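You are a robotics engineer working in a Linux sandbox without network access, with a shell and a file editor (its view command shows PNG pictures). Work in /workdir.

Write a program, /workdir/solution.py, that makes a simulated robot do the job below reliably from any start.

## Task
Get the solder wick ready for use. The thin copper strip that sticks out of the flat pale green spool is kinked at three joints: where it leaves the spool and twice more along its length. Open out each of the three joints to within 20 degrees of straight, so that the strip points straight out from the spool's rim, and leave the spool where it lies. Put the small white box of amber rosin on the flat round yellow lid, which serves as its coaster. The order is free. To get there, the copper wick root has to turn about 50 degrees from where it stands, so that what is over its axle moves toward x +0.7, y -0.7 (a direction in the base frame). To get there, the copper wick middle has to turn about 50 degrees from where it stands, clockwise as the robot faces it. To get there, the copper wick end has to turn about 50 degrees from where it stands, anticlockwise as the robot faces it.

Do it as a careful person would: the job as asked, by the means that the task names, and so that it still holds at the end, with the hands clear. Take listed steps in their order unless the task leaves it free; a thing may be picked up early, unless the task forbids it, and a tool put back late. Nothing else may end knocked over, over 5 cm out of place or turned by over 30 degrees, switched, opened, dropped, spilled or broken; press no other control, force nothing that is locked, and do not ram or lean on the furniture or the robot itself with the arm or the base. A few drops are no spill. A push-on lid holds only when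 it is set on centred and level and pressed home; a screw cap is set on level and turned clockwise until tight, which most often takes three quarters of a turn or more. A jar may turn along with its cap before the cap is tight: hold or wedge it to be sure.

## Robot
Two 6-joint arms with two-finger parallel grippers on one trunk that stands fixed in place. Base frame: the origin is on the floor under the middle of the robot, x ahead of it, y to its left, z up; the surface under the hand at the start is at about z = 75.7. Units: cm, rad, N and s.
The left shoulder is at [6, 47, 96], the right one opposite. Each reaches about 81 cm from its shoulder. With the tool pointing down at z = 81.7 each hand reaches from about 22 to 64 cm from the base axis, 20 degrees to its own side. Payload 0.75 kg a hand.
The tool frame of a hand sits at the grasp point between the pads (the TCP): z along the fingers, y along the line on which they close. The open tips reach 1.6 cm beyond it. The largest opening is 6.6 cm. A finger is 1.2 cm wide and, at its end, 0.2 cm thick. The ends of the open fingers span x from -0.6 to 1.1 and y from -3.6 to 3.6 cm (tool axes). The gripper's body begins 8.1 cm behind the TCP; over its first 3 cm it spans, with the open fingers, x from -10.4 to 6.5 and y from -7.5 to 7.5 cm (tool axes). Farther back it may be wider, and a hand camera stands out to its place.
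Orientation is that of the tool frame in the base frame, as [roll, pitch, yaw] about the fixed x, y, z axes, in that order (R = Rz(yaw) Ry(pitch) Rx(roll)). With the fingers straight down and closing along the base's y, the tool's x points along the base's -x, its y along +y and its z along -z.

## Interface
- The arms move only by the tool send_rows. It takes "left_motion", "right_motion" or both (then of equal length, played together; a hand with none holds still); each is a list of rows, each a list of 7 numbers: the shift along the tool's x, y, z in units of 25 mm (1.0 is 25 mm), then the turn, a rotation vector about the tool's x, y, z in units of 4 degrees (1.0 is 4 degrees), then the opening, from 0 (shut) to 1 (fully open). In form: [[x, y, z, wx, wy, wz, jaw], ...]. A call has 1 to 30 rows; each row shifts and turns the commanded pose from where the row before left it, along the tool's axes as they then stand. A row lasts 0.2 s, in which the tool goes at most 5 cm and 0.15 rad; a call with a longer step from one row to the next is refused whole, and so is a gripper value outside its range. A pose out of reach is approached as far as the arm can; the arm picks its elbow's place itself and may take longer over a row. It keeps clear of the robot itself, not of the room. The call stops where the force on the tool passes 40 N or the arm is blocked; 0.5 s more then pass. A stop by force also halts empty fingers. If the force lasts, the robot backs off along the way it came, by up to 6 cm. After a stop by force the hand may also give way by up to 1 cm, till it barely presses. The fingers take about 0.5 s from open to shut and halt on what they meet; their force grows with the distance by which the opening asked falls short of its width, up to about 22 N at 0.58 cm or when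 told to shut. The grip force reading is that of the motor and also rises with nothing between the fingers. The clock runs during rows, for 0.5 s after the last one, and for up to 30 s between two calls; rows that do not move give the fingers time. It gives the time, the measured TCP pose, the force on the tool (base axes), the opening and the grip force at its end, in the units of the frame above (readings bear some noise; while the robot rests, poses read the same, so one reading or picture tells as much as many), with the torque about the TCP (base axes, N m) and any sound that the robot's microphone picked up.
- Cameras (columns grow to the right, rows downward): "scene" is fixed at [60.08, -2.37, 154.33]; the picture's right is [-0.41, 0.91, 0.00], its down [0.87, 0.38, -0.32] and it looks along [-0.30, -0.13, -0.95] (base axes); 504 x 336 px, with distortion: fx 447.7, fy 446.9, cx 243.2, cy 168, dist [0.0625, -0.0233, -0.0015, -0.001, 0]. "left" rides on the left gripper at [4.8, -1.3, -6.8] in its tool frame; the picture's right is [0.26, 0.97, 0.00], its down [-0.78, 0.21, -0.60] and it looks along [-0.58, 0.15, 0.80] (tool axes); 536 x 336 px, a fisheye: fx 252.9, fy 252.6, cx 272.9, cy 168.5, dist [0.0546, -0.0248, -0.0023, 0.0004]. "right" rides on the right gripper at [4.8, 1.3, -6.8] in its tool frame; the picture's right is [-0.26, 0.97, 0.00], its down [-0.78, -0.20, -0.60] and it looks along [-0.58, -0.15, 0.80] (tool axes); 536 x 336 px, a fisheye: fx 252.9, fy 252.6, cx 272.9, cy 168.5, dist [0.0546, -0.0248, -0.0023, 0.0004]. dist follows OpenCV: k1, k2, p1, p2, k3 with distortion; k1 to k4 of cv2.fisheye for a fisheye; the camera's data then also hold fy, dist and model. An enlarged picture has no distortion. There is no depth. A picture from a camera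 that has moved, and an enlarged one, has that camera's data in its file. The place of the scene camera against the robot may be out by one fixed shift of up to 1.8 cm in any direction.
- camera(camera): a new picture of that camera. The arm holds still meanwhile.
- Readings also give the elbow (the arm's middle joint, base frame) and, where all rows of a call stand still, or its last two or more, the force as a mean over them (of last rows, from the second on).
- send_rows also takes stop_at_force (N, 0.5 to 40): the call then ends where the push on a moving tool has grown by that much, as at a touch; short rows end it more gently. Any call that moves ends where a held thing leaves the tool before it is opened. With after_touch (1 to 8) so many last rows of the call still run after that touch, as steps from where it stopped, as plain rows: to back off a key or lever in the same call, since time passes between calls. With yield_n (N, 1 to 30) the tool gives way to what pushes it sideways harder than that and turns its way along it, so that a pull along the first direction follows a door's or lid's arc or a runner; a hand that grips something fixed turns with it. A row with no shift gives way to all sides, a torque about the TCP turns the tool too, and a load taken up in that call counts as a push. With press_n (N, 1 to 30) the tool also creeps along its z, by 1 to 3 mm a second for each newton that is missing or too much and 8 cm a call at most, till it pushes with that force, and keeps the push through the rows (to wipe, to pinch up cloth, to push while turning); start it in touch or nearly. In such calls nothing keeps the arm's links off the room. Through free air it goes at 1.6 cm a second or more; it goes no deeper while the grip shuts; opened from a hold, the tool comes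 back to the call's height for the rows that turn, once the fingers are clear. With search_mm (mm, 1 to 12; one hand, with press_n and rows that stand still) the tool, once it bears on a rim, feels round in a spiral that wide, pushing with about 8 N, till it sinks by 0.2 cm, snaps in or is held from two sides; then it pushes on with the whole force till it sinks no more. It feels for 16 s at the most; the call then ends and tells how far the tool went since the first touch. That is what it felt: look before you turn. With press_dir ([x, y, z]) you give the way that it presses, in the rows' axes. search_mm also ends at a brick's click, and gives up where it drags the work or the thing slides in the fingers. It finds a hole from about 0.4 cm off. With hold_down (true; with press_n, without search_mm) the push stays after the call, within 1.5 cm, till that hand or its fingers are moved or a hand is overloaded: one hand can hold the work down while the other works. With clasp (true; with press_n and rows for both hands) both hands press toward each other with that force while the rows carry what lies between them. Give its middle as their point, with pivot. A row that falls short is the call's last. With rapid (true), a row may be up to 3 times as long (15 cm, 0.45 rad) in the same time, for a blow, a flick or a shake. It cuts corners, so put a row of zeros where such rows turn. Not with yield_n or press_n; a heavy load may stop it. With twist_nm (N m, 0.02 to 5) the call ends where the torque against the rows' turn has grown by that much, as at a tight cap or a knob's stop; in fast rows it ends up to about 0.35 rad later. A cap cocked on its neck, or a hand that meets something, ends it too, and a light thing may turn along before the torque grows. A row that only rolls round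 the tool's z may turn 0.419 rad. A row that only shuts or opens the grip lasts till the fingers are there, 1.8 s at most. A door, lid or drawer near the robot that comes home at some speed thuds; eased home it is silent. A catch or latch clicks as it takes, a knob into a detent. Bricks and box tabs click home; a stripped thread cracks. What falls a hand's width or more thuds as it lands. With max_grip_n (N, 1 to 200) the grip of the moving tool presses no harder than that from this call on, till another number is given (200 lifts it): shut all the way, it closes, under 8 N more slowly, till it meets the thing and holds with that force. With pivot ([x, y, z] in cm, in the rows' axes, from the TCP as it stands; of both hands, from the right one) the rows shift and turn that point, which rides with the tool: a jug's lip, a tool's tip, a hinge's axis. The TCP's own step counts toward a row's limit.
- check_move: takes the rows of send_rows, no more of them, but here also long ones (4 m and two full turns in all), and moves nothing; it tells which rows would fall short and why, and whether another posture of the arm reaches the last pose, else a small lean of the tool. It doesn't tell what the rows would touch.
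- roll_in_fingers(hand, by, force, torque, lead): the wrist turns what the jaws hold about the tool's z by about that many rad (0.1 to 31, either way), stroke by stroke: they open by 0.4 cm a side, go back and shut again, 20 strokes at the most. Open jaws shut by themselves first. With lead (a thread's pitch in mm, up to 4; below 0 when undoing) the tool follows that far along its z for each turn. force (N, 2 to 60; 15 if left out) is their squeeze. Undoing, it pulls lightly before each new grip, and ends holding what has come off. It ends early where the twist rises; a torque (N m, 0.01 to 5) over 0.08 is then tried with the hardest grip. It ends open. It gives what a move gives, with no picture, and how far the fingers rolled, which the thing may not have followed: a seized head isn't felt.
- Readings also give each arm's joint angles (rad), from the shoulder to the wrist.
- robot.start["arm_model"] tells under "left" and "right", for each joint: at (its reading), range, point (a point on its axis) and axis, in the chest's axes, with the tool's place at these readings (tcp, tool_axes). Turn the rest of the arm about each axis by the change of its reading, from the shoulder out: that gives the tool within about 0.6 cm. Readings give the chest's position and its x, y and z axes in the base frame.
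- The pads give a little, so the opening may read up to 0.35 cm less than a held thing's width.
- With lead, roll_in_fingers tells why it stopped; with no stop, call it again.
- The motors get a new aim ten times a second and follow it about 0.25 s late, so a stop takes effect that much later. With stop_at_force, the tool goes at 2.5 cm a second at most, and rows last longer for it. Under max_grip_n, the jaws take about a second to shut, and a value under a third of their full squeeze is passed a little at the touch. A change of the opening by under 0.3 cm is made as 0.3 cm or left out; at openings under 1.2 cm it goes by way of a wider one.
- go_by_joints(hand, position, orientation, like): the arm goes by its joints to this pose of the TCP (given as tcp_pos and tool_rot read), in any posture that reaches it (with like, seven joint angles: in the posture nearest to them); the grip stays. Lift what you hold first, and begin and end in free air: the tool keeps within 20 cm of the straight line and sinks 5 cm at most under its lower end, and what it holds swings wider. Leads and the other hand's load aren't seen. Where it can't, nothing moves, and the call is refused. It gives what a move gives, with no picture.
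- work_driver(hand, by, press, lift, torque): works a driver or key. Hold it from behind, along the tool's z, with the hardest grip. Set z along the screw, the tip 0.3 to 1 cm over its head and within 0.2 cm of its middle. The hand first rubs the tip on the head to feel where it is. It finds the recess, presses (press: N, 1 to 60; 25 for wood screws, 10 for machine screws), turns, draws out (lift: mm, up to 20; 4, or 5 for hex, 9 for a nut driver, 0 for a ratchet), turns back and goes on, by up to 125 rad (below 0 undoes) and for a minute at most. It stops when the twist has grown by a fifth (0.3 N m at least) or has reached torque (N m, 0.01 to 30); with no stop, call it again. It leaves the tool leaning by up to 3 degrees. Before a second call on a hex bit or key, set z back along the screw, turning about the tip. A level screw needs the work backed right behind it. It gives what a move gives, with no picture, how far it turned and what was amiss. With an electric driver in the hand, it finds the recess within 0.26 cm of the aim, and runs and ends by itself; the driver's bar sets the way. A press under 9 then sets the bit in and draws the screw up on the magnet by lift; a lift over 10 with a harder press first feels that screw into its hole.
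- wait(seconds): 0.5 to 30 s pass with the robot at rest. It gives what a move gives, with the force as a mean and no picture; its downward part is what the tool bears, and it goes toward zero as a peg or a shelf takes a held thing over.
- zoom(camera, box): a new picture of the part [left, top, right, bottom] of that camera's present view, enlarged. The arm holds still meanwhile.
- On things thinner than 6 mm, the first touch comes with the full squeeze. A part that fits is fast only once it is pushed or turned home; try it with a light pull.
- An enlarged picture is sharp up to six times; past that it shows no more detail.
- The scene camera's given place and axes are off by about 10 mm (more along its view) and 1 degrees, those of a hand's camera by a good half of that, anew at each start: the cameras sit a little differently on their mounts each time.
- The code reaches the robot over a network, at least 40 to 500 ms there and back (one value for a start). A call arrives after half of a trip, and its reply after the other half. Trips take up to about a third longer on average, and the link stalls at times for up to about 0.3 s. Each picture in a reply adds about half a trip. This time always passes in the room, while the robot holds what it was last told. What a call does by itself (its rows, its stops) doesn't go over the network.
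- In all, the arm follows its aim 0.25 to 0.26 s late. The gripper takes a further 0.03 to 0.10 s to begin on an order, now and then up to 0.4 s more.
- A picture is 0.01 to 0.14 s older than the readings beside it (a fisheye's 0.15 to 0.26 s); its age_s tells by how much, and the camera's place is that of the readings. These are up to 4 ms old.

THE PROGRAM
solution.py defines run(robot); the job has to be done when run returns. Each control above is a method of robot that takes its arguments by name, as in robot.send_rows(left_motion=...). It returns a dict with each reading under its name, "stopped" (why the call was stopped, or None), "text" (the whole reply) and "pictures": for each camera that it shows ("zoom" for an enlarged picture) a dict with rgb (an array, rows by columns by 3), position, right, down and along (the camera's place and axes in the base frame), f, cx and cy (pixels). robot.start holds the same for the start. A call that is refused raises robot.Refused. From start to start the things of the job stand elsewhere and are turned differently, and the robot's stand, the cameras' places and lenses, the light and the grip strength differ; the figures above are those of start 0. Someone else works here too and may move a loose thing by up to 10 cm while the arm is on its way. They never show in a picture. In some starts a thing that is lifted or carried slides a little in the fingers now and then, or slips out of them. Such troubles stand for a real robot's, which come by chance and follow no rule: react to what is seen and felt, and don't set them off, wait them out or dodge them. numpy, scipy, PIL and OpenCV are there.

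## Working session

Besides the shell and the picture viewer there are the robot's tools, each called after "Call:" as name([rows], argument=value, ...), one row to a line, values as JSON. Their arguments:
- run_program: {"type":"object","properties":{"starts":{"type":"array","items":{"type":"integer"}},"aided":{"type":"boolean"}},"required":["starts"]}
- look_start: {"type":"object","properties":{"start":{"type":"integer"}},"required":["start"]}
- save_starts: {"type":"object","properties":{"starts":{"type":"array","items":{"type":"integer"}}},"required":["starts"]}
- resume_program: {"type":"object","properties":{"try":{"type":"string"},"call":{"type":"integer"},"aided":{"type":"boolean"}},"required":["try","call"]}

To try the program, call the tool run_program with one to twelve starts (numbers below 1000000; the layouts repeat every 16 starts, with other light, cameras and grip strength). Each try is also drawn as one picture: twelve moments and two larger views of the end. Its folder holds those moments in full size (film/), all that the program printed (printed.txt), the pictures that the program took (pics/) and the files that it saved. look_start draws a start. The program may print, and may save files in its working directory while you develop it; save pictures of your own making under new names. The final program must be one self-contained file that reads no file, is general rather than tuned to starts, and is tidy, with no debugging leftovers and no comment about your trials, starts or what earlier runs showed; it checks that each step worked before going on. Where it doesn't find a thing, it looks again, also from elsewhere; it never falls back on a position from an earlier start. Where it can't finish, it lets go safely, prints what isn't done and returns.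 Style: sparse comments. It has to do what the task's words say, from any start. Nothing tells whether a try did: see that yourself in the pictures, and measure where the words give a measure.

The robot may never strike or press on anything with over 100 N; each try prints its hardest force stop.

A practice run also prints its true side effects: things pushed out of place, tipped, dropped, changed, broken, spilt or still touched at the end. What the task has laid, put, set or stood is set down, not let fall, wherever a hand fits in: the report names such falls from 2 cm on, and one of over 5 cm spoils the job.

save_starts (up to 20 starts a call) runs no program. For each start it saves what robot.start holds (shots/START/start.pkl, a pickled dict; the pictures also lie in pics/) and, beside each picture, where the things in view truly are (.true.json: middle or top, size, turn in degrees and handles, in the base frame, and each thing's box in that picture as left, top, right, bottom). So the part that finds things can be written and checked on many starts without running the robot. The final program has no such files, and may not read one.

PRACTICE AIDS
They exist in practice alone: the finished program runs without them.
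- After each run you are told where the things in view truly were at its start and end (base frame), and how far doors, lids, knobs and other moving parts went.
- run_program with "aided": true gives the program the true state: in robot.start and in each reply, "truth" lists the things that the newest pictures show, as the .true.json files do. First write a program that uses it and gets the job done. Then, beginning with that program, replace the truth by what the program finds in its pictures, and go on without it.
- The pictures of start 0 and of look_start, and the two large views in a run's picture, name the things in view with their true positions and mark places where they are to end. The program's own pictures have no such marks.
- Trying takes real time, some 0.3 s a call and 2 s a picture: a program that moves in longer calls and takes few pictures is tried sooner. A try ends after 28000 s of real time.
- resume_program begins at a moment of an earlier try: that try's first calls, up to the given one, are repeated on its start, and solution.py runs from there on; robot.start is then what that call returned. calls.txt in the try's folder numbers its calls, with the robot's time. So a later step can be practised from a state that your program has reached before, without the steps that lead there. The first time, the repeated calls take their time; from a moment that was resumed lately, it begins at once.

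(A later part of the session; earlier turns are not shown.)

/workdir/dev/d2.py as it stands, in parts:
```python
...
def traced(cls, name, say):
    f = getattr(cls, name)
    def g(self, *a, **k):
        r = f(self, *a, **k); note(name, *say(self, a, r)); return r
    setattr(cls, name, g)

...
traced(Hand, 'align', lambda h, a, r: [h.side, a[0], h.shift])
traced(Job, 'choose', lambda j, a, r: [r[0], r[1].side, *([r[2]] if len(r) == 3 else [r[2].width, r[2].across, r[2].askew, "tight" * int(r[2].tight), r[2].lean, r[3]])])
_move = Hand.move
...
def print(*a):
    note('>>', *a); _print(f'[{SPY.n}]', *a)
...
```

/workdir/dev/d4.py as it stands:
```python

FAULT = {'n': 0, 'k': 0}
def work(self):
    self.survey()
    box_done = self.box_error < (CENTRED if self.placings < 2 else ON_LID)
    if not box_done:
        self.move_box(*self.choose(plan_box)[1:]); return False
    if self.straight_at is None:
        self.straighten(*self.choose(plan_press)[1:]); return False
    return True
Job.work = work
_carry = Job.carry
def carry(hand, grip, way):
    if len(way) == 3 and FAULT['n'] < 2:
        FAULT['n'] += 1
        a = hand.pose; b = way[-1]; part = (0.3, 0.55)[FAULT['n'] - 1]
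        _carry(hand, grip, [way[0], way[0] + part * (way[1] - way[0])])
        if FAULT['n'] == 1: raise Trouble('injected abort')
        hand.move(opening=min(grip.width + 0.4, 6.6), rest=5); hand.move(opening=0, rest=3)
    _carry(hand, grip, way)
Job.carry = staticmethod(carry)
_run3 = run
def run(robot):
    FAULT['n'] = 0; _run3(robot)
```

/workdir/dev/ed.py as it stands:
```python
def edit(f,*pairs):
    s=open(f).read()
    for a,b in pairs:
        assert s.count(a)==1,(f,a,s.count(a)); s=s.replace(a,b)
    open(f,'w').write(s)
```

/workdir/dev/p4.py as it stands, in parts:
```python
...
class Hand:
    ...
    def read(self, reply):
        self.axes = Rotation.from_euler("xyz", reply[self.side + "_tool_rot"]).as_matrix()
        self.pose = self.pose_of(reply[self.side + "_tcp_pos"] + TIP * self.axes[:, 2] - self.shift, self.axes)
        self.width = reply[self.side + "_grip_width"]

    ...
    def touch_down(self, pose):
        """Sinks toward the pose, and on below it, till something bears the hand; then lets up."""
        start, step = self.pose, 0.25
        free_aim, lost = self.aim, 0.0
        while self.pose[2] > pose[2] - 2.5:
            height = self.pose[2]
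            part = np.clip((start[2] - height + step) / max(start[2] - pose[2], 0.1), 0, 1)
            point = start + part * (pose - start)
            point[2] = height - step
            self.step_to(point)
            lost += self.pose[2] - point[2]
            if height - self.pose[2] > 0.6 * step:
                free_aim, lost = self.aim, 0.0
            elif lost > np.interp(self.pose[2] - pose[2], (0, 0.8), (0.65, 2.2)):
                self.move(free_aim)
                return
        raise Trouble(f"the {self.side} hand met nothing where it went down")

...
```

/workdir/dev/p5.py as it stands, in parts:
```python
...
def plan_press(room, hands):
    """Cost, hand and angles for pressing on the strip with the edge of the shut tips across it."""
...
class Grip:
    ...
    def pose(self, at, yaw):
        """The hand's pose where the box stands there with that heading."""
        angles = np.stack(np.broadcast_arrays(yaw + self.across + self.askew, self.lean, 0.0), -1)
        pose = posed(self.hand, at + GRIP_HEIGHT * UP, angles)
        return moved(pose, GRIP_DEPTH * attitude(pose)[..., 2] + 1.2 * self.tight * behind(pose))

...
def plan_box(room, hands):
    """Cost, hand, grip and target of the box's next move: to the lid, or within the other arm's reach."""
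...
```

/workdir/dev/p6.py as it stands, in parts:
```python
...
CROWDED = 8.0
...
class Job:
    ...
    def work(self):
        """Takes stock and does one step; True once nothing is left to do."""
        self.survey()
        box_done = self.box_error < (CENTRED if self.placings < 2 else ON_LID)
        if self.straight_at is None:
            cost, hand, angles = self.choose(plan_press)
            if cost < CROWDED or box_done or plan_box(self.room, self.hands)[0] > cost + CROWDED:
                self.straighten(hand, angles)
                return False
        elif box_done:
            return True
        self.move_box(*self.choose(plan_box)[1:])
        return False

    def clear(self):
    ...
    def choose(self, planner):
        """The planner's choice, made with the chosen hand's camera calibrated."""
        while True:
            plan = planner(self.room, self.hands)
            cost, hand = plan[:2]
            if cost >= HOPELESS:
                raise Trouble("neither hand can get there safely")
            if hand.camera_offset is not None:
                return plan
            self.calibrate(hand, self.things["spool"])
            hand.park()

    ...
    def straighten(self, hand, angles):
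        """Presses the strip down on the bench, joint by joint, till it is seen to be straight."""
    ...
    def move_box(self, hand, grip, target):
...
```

```bash
cd /workdir/dev; python3 - <<'E'
from ed import edit
edit('p6.py',
('''        if self.straight_at is None:
            cost, hand, angles = self.choose(plan_press)
            if cost < CROWDED or box_done or plan_box(self.room, self.hands)[0] > cost + CROWDED:
                self.straighten(hand, angles)
                return False
        elif box_done:
            return True
        self.move_box(*self.choose(plan_box)[1:])
        return False
''','''        if box_done and self.straight_at is not None:
            return True
        if box_done or (self.straight_at is None and not self.box_in_the_way()):
            self.straighten(*self.choose(plan_press))
        else:
            self.move_box(*self.choose(plan_box))
        return False

    def box_in_the_way(self):
        cost = plan_press(self.room, self.hands)[0]
        return cost > CROWDED and plan_box(self.room, self.hands)[0] < cost + CROWDED
'''),
('''            plan = planner(self.room, self.hands)
            cost, hand = plan[:2]
''','''            cost, hand, *plan = planner(self.room, self.hands)
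'''),
('''                return plan
''','''                return hand, *plan
'''))
edit('p4.py',
('''        while self.pose[2] > pose[2] - 2.5:
            height = self.pose[2]
''','''        for _ in range(80):
            height = self.pose[2]
            if height < pose[2] - 2.5:
                break
'''))
edit('d2.py',("""traced(Job, 'choose', lambda j, a, r: [r[0], r[1].side, *([r[2]] if len(r) == 3 else [r[2].width, r[2].across, r[2].askew, "tight" * int(r[2].tight), r[2].lean, r[3]])])""",
"""traced(Job, 'choose', lambda j, a, r: [r[0].side, *([r[1]] if len(r) == 2 else [r[1].width, r[1].across, r[1].askew, "tight" * int(r[1].tight), r[1].lean, r[2]])])"""))
edit('d4.py',('plan_box)[1:]','plan_box)'),('plan_press)[1:]','plan_press)'))
E
./mk.sh p1.py p2.py p3.py p4.py p5.py p6.py; python3 -m pyflakes ../solution.py; python3 - <<'E'
import re,ast
s=open('/workdir/solution.py').read(); t=ast.parse(s)
names=[n.name for n in ast.walk(t) if isinstance(n,(ast.FunctionDef,ast.ClassDef))]+re.findall(r'\b[A-Z][A-Z_]{2,}\b',s)
print([n for n in set(names) if len(re.findall(r'\b'+n+r'\b',s))<2], max(map(len,s.splitlines())), s.count('"""')//2, len(re.findall(r'#',s)))
E
python3 --version; cat p5.py
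```

```text
1175 /workdir/solution.py
['BORDER_CONSTANT', 'INTER_LINEAR', 'MORPH_ELLIPSE', 'RETR_EXTERNAL', 'MORPH_DILATE', 'BORDER_REPLICATE', 'CHAIN_APPROX_NONE', 'CC_STAT_AREA'] 115 60 21
Python 3.13.15


# ---------------------------------------------------------------- plans

PEAK, VALLEY, END = 1.25, 3.05, 4.3
GRIP_HEIGHT, GRIP_DEPTH = 1.45, 0.7
CARRY_HEIGHT, GATE_HEIGHT = 2.9, 9.0
RELAY_COST, HOPELESS = 5.0, 45.0


class Room:
    """What stands on the bench, each as a distance map, a height and the least gap to keep from it."""

    def __init__(self, chart, cabinet, mat, things):
        self.chart, self.things, self.solids = chart, things, {}
        self.microscope = [(mat + a, mat + b, radius) for a, b, radius in MICROSCOPE]
        beside_mat = chart.points[..., 1] - mat[1]
        self.solids["mat"] = ((beside_mat - 1.0).astype(np.float32), MAT_HEIGHT, 0.0)
        self.solids["clutter"] = ((beside_mat + 3.0).astype(np.float32), CLUTTER_HEIGHT, -1.0)
        if cabinet.any():
            outside, inside = (cv2.distanceTransform(mask.astype(np.uint8), cv2.DIST_L2, 5)
                               for mask in (~cabinet, cabinet))
            self.solids["cabinet"] = ((outside - inside) * chart.cell - 0.5, CABINET_HEIGHT + 0.5, 1.0)
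        spool, box = things["spool"], things["box"]
        strip = Thing(spool.place(STRIP_ROOT + (STRIP_LENGTHS.sum() / 2, 0, 0)), spool.yaw)
        self.add("spool", spool, (0, 0), SPOOL_RADIUS, SPOOL_HEIGHT)
        self.add("strip", strip, (STRIP_LENGTHS.sum() / 2, 0), 0.1, strip_joints(spool.kinks)[:, 2].max())
        self.add("lid", things["lid"], (0, 0), LID_RADIUS, LID_HEIGHT)
        self.add("box", box, BOX_SIZE[:2] / 2, 0, box.at[2] - BENCH + BOX_SIZE[2])

    def add(self, name, thing, half, radius, height):
        out = np.abs(((self.chart.points - thing.at) @ turn("z", thing.yaw))[..., :2]) - half
        field = np.linalg.norm(np.maximum(out, 0), axis=-1) + np.minimum(out.max(-1), 0) - radius
        self.solids[name] = (field.astype(np.float32), height, 0.7)

    def gap(self, name, points):
        field, height, _ = self.solids[name]
        beside, over = self.chart.read(field, points), points[..., 2] - BENCH - height
        return np.where((beside > 0) & (over > 0), np.hypot(beside, over), np.maximum(beside, over))

    def microscope_gap(self, points):
        gaps = []
        for a, b, radius in self.microscope:
            part = np.clip((points - a) @ (b - a) / np.sum((b - a)**2), 0, 1)[..., None]
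            gaps.append(np.linalg.norm(points - a - part * (b - a), axis=-1) - radius)
        return np.min(gaps, axis=0)

    def cost(self, hand, poses, outline, touching=()):
        """How badly each pose strains the arm or crowds what stands about."""
        arm, cost = hand.posture(poses)
        points = poses[..., None, :3] + outline @ np.swapaxes(attitude(poses), -1, -2)
        margin = 0.5 + 0.13 * np.linalg.norm(outline, axis=-1)
        high = outline[:, 2] < -3
        cost = cost + 4 * excess(margin[high], points[..., high, 2] - BENCH).max(-1)**2
        for name in self.solids.keys() - set(touching):
            gap, least = self.gap(name, points), self.solids[name][2]
            cost = cost + (excess(margin, gap)**2 + 8 * excess(least, gap)**2).max(-1)
        gap = self.microscope_gap(np.concatenate([arm, points[..., high, :]], -2)).min(-1)
        return cost + 0.5 * excess(4, gap)**2 + 12 * excess(2.2, gap)**2

    def gate(self, hand, poses):
        """Where the hand passes between travel and its work at each pose, swung clear of the microscope."""
        inward = unit((hand.shoulder - poses[..., :3]) * (1, 1, 0))
        gates = moved(backed(poses, BENCH + GATE_HEIGHT - poses[..., 2:3]), inward + 1.5 * behind(poses))
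        lack = np.clip(4 - self.microscope_gap(hand.posture(gates)[0]).min(-1), 0, 3)
        return moved(gates, 1.5 * lack[..., None] * np.cross(inward, UP))

    def cost_of_visit(self, hand, poses, outline, touching):
        """The worst cost on the way from the hand's rest down to each pose."""
        gates = self.gate(hand, poses)
        way = [gates + part * (hand.rest - gates) for part in (0.3, 0.15, 0)]
        way += [backed(poses, height) for height in (4.5, 2, 0)]
        return self.cost(hand, np.stack(way), outline, touching).max(0)


def posed(hand, points, angles):
    return hand.unwound(np.concatenate(np.broadcast_arrays(points, angles), -1))


def plan_press(room, hands):
    """Cost, hand and angles for pressing on the strip with the edge of the shut tips across it."""
    spool = room.things["spool"]
    spots = spool.place(along_strip((0, 0, 0), (PEAK, END)))
    choices = grid((-90, 90), (-24, -12, 0, 12, 24), range(0, 26, 5), range(-30, 31, 6))
    side, askew, lean, roll = choices.T
    angles = np.column_stack([spool.yaw + side + askew, lean, roll])
    options = []
    for hand in hands:
        poses = posed(hand, spots[:, None], angles)
        cost = room.cost_of_visit(hand, poses, gripper_outline(0), ["strip"])
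        cost = cost.max(0) + (askew / 25)**2 + ((lean - 6) / 12)**2 + (roll / 25)**2
        options.append((cost.min(), hand, poses[0, cost.argmin(), 3:] - (spool.yaw, 0, 0)))
    return min(options, key=lambda option: option[0])


class Grip:
    """A way to hold the box: the hand's turn against it and its lean. Shut askew, the fingers square it.

    For tight places, the fingers open less and take the box by its nearer end.
    """

    def __init__(self, hand, across, askew, tight, lean):
        self.hand, self.across, self.askew, self.tight, self.lean = hand, across, askew, tight, lean
        self.width = BOX_SIZE[1] if across % 180 == 0 else BOX_SIZE[0]
        self.opening = min(self.width + (1.9 if tight else 3.2) + abs(askew) / 20, FULL_OPENING)
        self.cost = ((self.width > BOX_SIZE[1]) + 1.5 * tight + (lean / (40 if lean > 0 else 20))**2
                     + (excess(lean, 33) / 7)**2 + abs(askew) * self.width / 60 + (askew / 35)**4)

    def pose(self, at, yaw):
        """The hand's pose where the box stands there with that heading."""
        angles = np.stack(np.broadcast_arrays(yaw + self.across + self.askew, self.lean, 0.0), -1)
        pose = posed(self.hand, at + GRIP_HEIGHT * UP, angles)
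        return moved(pose, GRIP_DEPTH * attitude(pose)[..., 2] + 1.2 * self.tight * behind(pose))

    def load(self):
        """Points on the hull of the held box, in tool axes, with room for it to slide."""
        pose = self.pose(np.zeros(3), -self.askew)
        corners = grid(np.linspace(-0.55, 0.55, 5), (-0.6, 0.6), (-0.1, 1)) * BOX_SIZE
        return (corners - pose[:3]) @ attitude(pose)

    def cost_at(self, room, at, yaw, touching):
        outline = np.vstack([gripper_outline(self.opening), self.load()])
        return room.cost_of_visit(self.hand, self.pose(at, yaw), outline, touching)

    def route(self, room, start, at, tried=4):
        """Cost and poses of the best way to carry the box from the hand's pose to that spot."""
        yaws = np.arange(0.0, 360, 7.5)
        ends = self.pose(at, yaws)
        costs = self.cost_at(room, at, yaws, ["box", "lid"]) + ((ends[:, 3] - start[3]) / 120)**2
        level = self.pose((BENCH + CARRY_HEIGHT) * UP, 0.0)[2]
        outline, options = np.vstack([gripper_outline(self.width), self.load()]), []
        for k in np.argsort(costs)[:tried]:
            for back, higher in grid((0, 3, 6, 9, 12), (0, 2)):
                way = np.array([start, start, ends[k], ends[k]])
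                way[1:3, 0] = np.minimum(way[1:3, 0], way[:, 0].max() - back)
                way[:, 2] = level + higher
                poses = np.linspace(way[:-1], way[1:], 12)
                along = room.cost(self.hand, poses, outline, ["box"]).mean(0)
                lengths = [extent(leg) for leg in np.diff(way, axis=0)]
                options.append((costs[k] + (0.2 * along + 0.01) @ lengths + 0.5 * higher, way))
        return min(options, key=lambda option: option[0])


def relay_spot(room, hands):
    """A free place among the things that both arms reach with ease."""
    corners = np.array([thing.at for thing in room.things.values()])
    low, high = corners.min(0) - (3, 1, 0), corners.max(0) + (0, 1, 0)
    spots = grid(np.arange(low[0], high[0]), np.arange(low[1], high[1]), [BENCH])
    free = np.min([room.gap(name, spots) for name in room.solids], axis=0)
    far = np.max([np.linalg.norm(spots - hand.shoulder, axis=1) for hand in hands], axis=0)
    return spots[np.argmin(far + 3 * excess(5.5, free)**2)]


def plan_box(room, hands):
    """Cost, hand, grip and target of the box's next move: to the lid, or within the other arm's reach."""
    box, lid = room.things["box"], room.things["lid"]
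    holds = [*grid((0, 180), range(-40, 41, 10), [False]), *grid((0, 180), range(-20, 21, 10), [True]),
             *grid((90, 270), range(-16, 17, 8), [False])]
    grips = [Grip(hand, *hold, lean) for hand in hands for hold in holds for lean in range(-12, 46, 3)]
    picks = [grip.cost + grip.cost_at(room, box.at, box.yaw, ["box"]) for grip in grips]
    targets = [(0, lid.at + LID_HEIGHT * UP)]
    relay = relay_spot(room, hands)
    if apart(relay, box.at) > 5:
        targets.append((RELAY_COST, relay))
    best = (HOPELESS, None, None, None)
    for extra, target in targets:
        for k in np.argsort(picks):
            if picks[k] + extra >= best[0]:
                break
            grip = grips[k]
            cost = picks[k] + extra + grip.route(room, grip.pose(box.at, box.yaw), target, 1)[0]
            if cost < best[0]:
                best = (cost, grip.hand, grip, target)
    return best
python3.13: No module named pyflakes
```

```bash
cd /workdir; wc -l solution.py dev/p*.py; cat dev/p1.py dev/p2.py
```

```text
  1175 solution.py
   232 dev/p1.py
    48 dev/p2.py
   202 dev/p3.py
   176 dev/p3_old.py
   274 dev/p4.py
   246 dev/p4_old.py
   174 dev/p5.py
   245 dev/p6.py
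  2772 total
"""Presses the solder wick's strip flat and stands the rosin box on the yellow lid.

Lengths are in cm and angles in degrees, in the base frame, unless said otherwise.
"""
import itertools

import cv2
import numpy as np
from scipy.spatial.transform import Rotation

BENCH = 75.0
UP = np.array([0.0, 0.0, 1.0])

SPOOL_RADIUS, SPOOL_HEIGHT = 2.25, 0.8
LABEL_RADII = (1.235, 0.68)
STRIP_ROOT = np.array([2.13, -0.56, 0.29])
STRIP_LENGTHS, STRIP_SWERVES = np.array([1.6, 1.6, 1.8]), (3.0, -6.0, -6.0)
LID_RADIUS, LID_HEIGHT = 3.52, 0.9
BOX_SIZE = np.array([4.8, 2.0, 2.2])
WINDOW = (-0.03, 2.3, 0.9)


class Trouble(Exception):
    """A step did not work out; the job goes on from a fresh look."""


def turn(axis, angle):
    return Rotation.from_euler(axis, angle, degrees=True).as_matrix()


def heading(angle):
    return np.array([np.cos(np.radians(angle)), np.sin(np.radians(angle)), 0.0])


def bearing(vectors):
    return np.degrees(np.arctan2(vectors[..., 1], vectors[..., 0]))


def unit(vectors):
    return vectors / (np.linalg.norm(vectors, axis=-1, keepdims=True) + 1e-9)


def angle_between(a, b):
    return np.degrees(np.arccos(np.clip(np.sum(a * b, -1), -1, 1)))


def excess(value, limit):
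    return np.maximum(value - limit, 0)


def wrap(angle, period=360.0):
    return (angle + period / 2) % period - period / 2


def apart(a, b):
    return float(np.hypot(a[0] - b[0], a[1] - b[1]))


def ring(radius, count, height=0.0):
    a = np.linspace(0, 2 * np.pi, count, endpoint=False)
    return np.column_stack([radius * np.cos(a), radius * np.sin(a), np.full(count, height)])


def grid(*axes):
    return np.array(list(itertools.product(*axes)), float)


# ---------------------------------------------------------------- pictures

class View:
    """A picture with its camera's geometry and its colours taken against the white bench."""

    def __init__(self, picture, shift=0.0, pivot=None):
        self.rgb = np.asarray(picture["rgb"])
        self.pivot = pivot
        self.hidden = np.zeros(self.rgb.shape[:2], np.uint8)
        self.at = np.asarray(picture["position"], float) + shift
        self.axes = np.array([picture[k] for k in ("right", "down", "along")], float)
        self.focal = np.array([picture["f"], picture.get("fy", picture["f"])], float)
        self.middle = np.array([picture["cx"], picture["cy"]], float)
        self.model = picture.get("model")
        self.dist = np.asarray(picture.get("dist", ()), float)
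        smooth = cv2.GaussianBlur(self.rgb.astype(np.float32), (0, 0), 0.8) + 4
        flat = smooth[::3, ::3].reshape(-1, 3)
        pale = flat[flat.min(1) > 0.62 * flat.max(1)]
        pale = pale[pale.sum(1) >= np.percentile(pale.sum(1), 60)] if len(pale) else flat
        self.colour = (smooth / np.median(pale, axis=0)).astype(np.float32)

    def pixels(self, points):
        c = (np.asarray(points, float) - self.at) @ self.axes.T
        depth = np.maximum(c[..., 2], 1e-3)
        x, y = c[..., 0] / depth, c[..., 1] / depth
        k, r2 = self.dist, x * x + y * y
        if self.model == "fisheye":
            r = np.sqrt(r2) + 1e-9
            t = np.arctan(r)
            s = t * (1 + k[0] * t**2 + k[1] * t**4 + k[2] * t**6 + k[3] * t**8) / r
            x, y = x * s, y * s
        elif len(k):
            r2 = np.minimum(r2, 1.5)
            s = 1 + k[0] * r2 + k[1] * r2**2 + k[4] * r2**3
            x, y = (x * s + 2 * k[2] * x * y + k[3] * (r2 + 2 * x * x),
                    y * s + 2 * k[3] * x * y + k[2] * (r2 + 2 * y * y))
        return np.stack([x, y], -1) * self.focal + self.middle

    def shows(self, points):
        uv = self.pixels(points)
        return np.all((uv >= 1) & (uv <= np.array(self.rgb.shape[1::-1]) - 2), axis=-1)

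    def scale(self, point):
        """Pixels per cm at that point."""
        return self.focal[0] / max((point - self.at) @ self.axes[2], 1.0)

    def frame(self, centre, radius):
        """The part of the picture to enlarge, to see what lies within the radius of that point."""
        size = np.array(self.rgb.shape[1::-1])
        half = self.focal[0] * np.arctan(radius / np.linalg.norm(centre - self.at))
        half = np.minimum(half, size / 2)
        middle = np.clip(self.pixels(centre), half, size - half)
        return [int(v) for v in (*(middle - half), *(middle + half))]

    def hide(self, points):
        """Leaves out of all fits what lies behind the hull of these points."""
        hull = cv2.convexHull(np.clip(self.pixels(points), -9000, 9000).astype(np.int32))
        cv2.fillConvexPoly(self.hidden, hull, 1)


class Chart:
    """A view redrawn to scale on a level plane; rows run along x, columns along y."""

    def __init__(self, view, centre, half, cell):
        self.cell = cell
        self.corner = np.asarray(centre, float) - [*np.broadcast_to(half, 2), 0]
        size = np.round(2 * np.broadcast_to(half, 2) / cell).astype(int) + 1
        self.points = self.place(np.moveaxis(np.indices(size), 0, -1))
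        self.seen = view.shows(self.points)
        self.colour = sample(view.colour, view.pixels(self.points), 0.01)

    def place(self, index):
        index = np.asarray(index, float)
        return self.corner + self.cell * np.concatenate([index, 0 * index[..., :1]], -1)

    def read(self, image, points):
        return sample(image, ((points - self.corner) / self.cell)[..., 1::-1])

    def disc(self, radius):
        n = 2 * max(1, round(radius / self.cell)) + 1
        return cv2.getStructuringElement(cv2.MORPH_ELLIPSE, (n, n))

    def morph(self, mask, operation, radius):
        return cv2.morphologyEx(mask.astype(np.uint8), operation, self.disc(radius)) > 0

    def blobs(self, mask, least, most):
        """Middle, area and mask of each patch whose area (cm²) lies between the limits."""
        count, labels, stats, middles = cv2.connectedComponentsWithStats(mask.astype(np.uint8))
        areas = stats[:, cv2.CC_STAT_AREA] * self.cell**2
        return [(self.place(middles[i][::-1]), areas[i], labels == i)
                for i in range(1, count) if least <= areas[i] <= most]


def sample(image, uv, outside=None):
    """The image's values at these (column, row) places between its pixels."""
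    flat = np.asarray(uv, np.float32).reshape(-1, 2)
    block = np.resize(flat, (len(flat) // 1024 + 1, 1024, 2))
    border = cv2.BORDER_REPLICATE if outside is None else cv2.BORDER_CONSTANT
    values = cv2.remap(np.asarray(image, np.float32), block, None, cv2.INTER_LINEAR,
                       borderMode=border, borderValue=(outside or 0,) * 3)
    return values.reshape(-1, *image.shape[2:])[:len(flat)].reshape(*uv.shape[:-1], *image.shape[2:])


def tints(colour):
    """How red and how blue a colour is against its green, and how light it is."""
    r, g, b = np.moveaxis(np.maximum(colour, 1e-3), -1, 0)
    return np.log(r / g), np.log(b / g), np.maximum(np.maximum(r, g), b)


def is_green(colour):
    red, blue, light = tints(colour)
    return (red < -0.12) & (blue < 0.1 - 0.1 * red) & (blue > 0.75 * red) & (light > 0.35)


def is_yellow(colour):
    red, blue, light = tints(colour)
    return (blue < -0.27) & (red > -0.1) & (red < -0.42 * blue) & (light > 0.35)


def is_amber(colour, depth):
    red, blue, light = tints(colour)
    return (red > 0.3 * depth) & (blue < 0.16 - 0.56 * depth) & (light > 0.25)


def is_blue(colour):
    red, blue, _ = tints(colour)
    return (red < -0.6) & (blue > 0.12)


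def is_bench(colour):
    red, blue, light = tints(colour)
    return (np.abs(red) < 0.12) & (np.abs(blue) < 0.16) & (light > 0.45)


def filled(mask):
    outlines, _ = cv2.findContours(mask.astype(np.uint8), cv2.RETR_EXTERNAL, cv2.CHAIN_APPROX_NONE)
    return cv2.drawContours(np.zeros(mask.shape, np.uint8), outlines, -1, 1, -1) > 0


def spot_things(view):
    """Rough places of the spool, the lid and the box's amber window, or None for each not seen."""
    chart = Chart(view, (47, 0, BENCH + 1), (25, 42), 0.15)
    colour = chart.colour
    bench, blue = is_bench(colour), is_blue(colour)

    def best(candidates, radius, area):
        scored = []
        for middle, size, flaw in candidates:
            round_it = middle + ring(radius, 24)
            flaw += abs(np.log(size / area)) + 3 * chart.read(blue, round_it).mean()
            flaw += 1 - chart.read(bench, round_it).mean()
            scored.append((flaw, middle))
        flaw, middle = min(scored, key=lambda s: s[0], default=(np.inf, None))
        return middle if flaw < 1.3 else None

    green = is_green(colour)
    spools = [(middle, size, 3 * abs(green[mask].mean() - 0.78)) for middle, size, mask
              in chart.blobs(filled(chart.morph(green, cv2.MORPH_CLOSE, 0.3)), 8, 30)]
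    yellow = chart.morph(is_yellow(colour), cv2.MORPH_OPEN, 0.45)
    lids = [(middle, size, 5 * colour[chart.morph(mask, cv2.MORPH_ERODE, 0.6)][:, 2].std())
            for middle, size, mask in chart.blobs(yellow, 18, 75)]
    # Glare can pale the rosin to a light pink.
    windows = [(middle, size, 0.6 * (1 - depth)) for depth in (1, 0.25) for middle, size, _
               in chart.blobs(chart.morph(is_amber(colour, depth), cv2.MORPH_OPEN, 0.45), 1.3, 10)]
    return {"spool": best(spools, 3.2, 16), "lid": best(lids, 4.8, 40), "box": best(windows, 2.4, 3.8)}


# ---------------------------------------------------------------- fixtures

CABINET_HEIGHT, HANDLE_LENGTH = 14.5, 1.2
MAT_DEPTH, MAT_HEIGHT, CLUTTER_HEIGHT = 28.6, 1.1, 7.0
# Head, nearer eyepiece and boom of the microscope: rods (end, end, radius) from the mat's near corner.
MICROSCOPE = (((7.1, -19.1, 19), (7.1, -19.1, 33), 5.3), ((-3.7, -15.7, 42), (5.1, -15.7, 34), 2.0),
              ((7.1, -19.1, 28), (32, -19.1, 28), 5.0))


def find_cabinet(chart, things):
    """Footprint of the drawer cabinet behind the lid, and of what is out of sight beside it."""
    x, y = chart.points[..., 0], chart.points[..., 1]
    red, blue, light = tints(chart.colour)
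    lid = things["lid"].at
    seen = chart.morph(chart.seen, cv2.MORPH_ERODE, 0.5)
    zone = seen & (x > lid[0] + LID_RADIUS) & (np.abs(y - lid[1]) < 22)
    zone &= ~chart.morph(is_blue(chart.colour), cv2.MORPH_DILATE, 2.5)
    for thing in things.values():
        zone &= np.hypot(x - thing.at[0], y - thing.at[1]) > 4.3
    slate = zone & (blue > 0.14) & (red < -0.08)
    seams = zone & (light < 0.88 * cv2.morphologyEx(light, cv2.MORPH_CLOSE, chart.disc(0.6)))
    body = chart.morph(chart.morph(slate | seams, cv2.MORPH_CLOSE, 2.2), cv2.MORPH_OPEN, 0.5)
    worth = 5 * slate + (np.abs(y - lid[1]) < 10)
    body = max((mask for _, _, mask in chart.blobs(body, 3, np.inf)), key=lambda m: worth[m].sum(), default=None)
    if body is None or worth[body].sum() < 50:
        return x > max(lid[0] + 2 * LID_RADIUS, x[seen & (np.abs(y - lid[1]) < 1)].max(initial=0) - HANDLE_LENGTH)
    front = np.percentile(x[body], 0.3)
    face = (x > front) & (x < front + 2)
    taken = (body & (x < front + 4)).any(0) | (face & ~seen).any(0)
    return (x > front - HANDLE_LENGTH) & taken


def find_mat(chart, things):
    """The near left corner of the blue mat; where it is not seen, it may begin at the picture's edge."""
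    spool = things["spool"].at
    blue = chart.points[chart.morph(is_blue(chart.colour), cv2.MORPH_OPEN, 0.5)]
    if len(blue) < 60:
        abreast = chart.seen & (np.abs(chart.points[..., 0] - spool[0]) < 8)
        return np.array([spool[0] - MAT_DEPTH / 2, chart.points[abreast, 1].min(), BENCH])
    edge = np.percentile(blue[:, 1], 99.7)
    near, far = np.percentile(blue[blue[:, 1] > edge - 2.5, 0], (0.3, 99.7))
    cut_off = chart.read(~is_bench(chart.colour) | ~chart.seen,
                         np.array([(near - 3, edge - 1, 0), (far + 3, edge - 1, 0)])) > 0.5
    if cut_off[0]:
        near = (near + far - MAT_DEPTH) / 2 if cut_off[1] else far - MAT_DEPTH
    return np.array([near, edge, BENCH])
```

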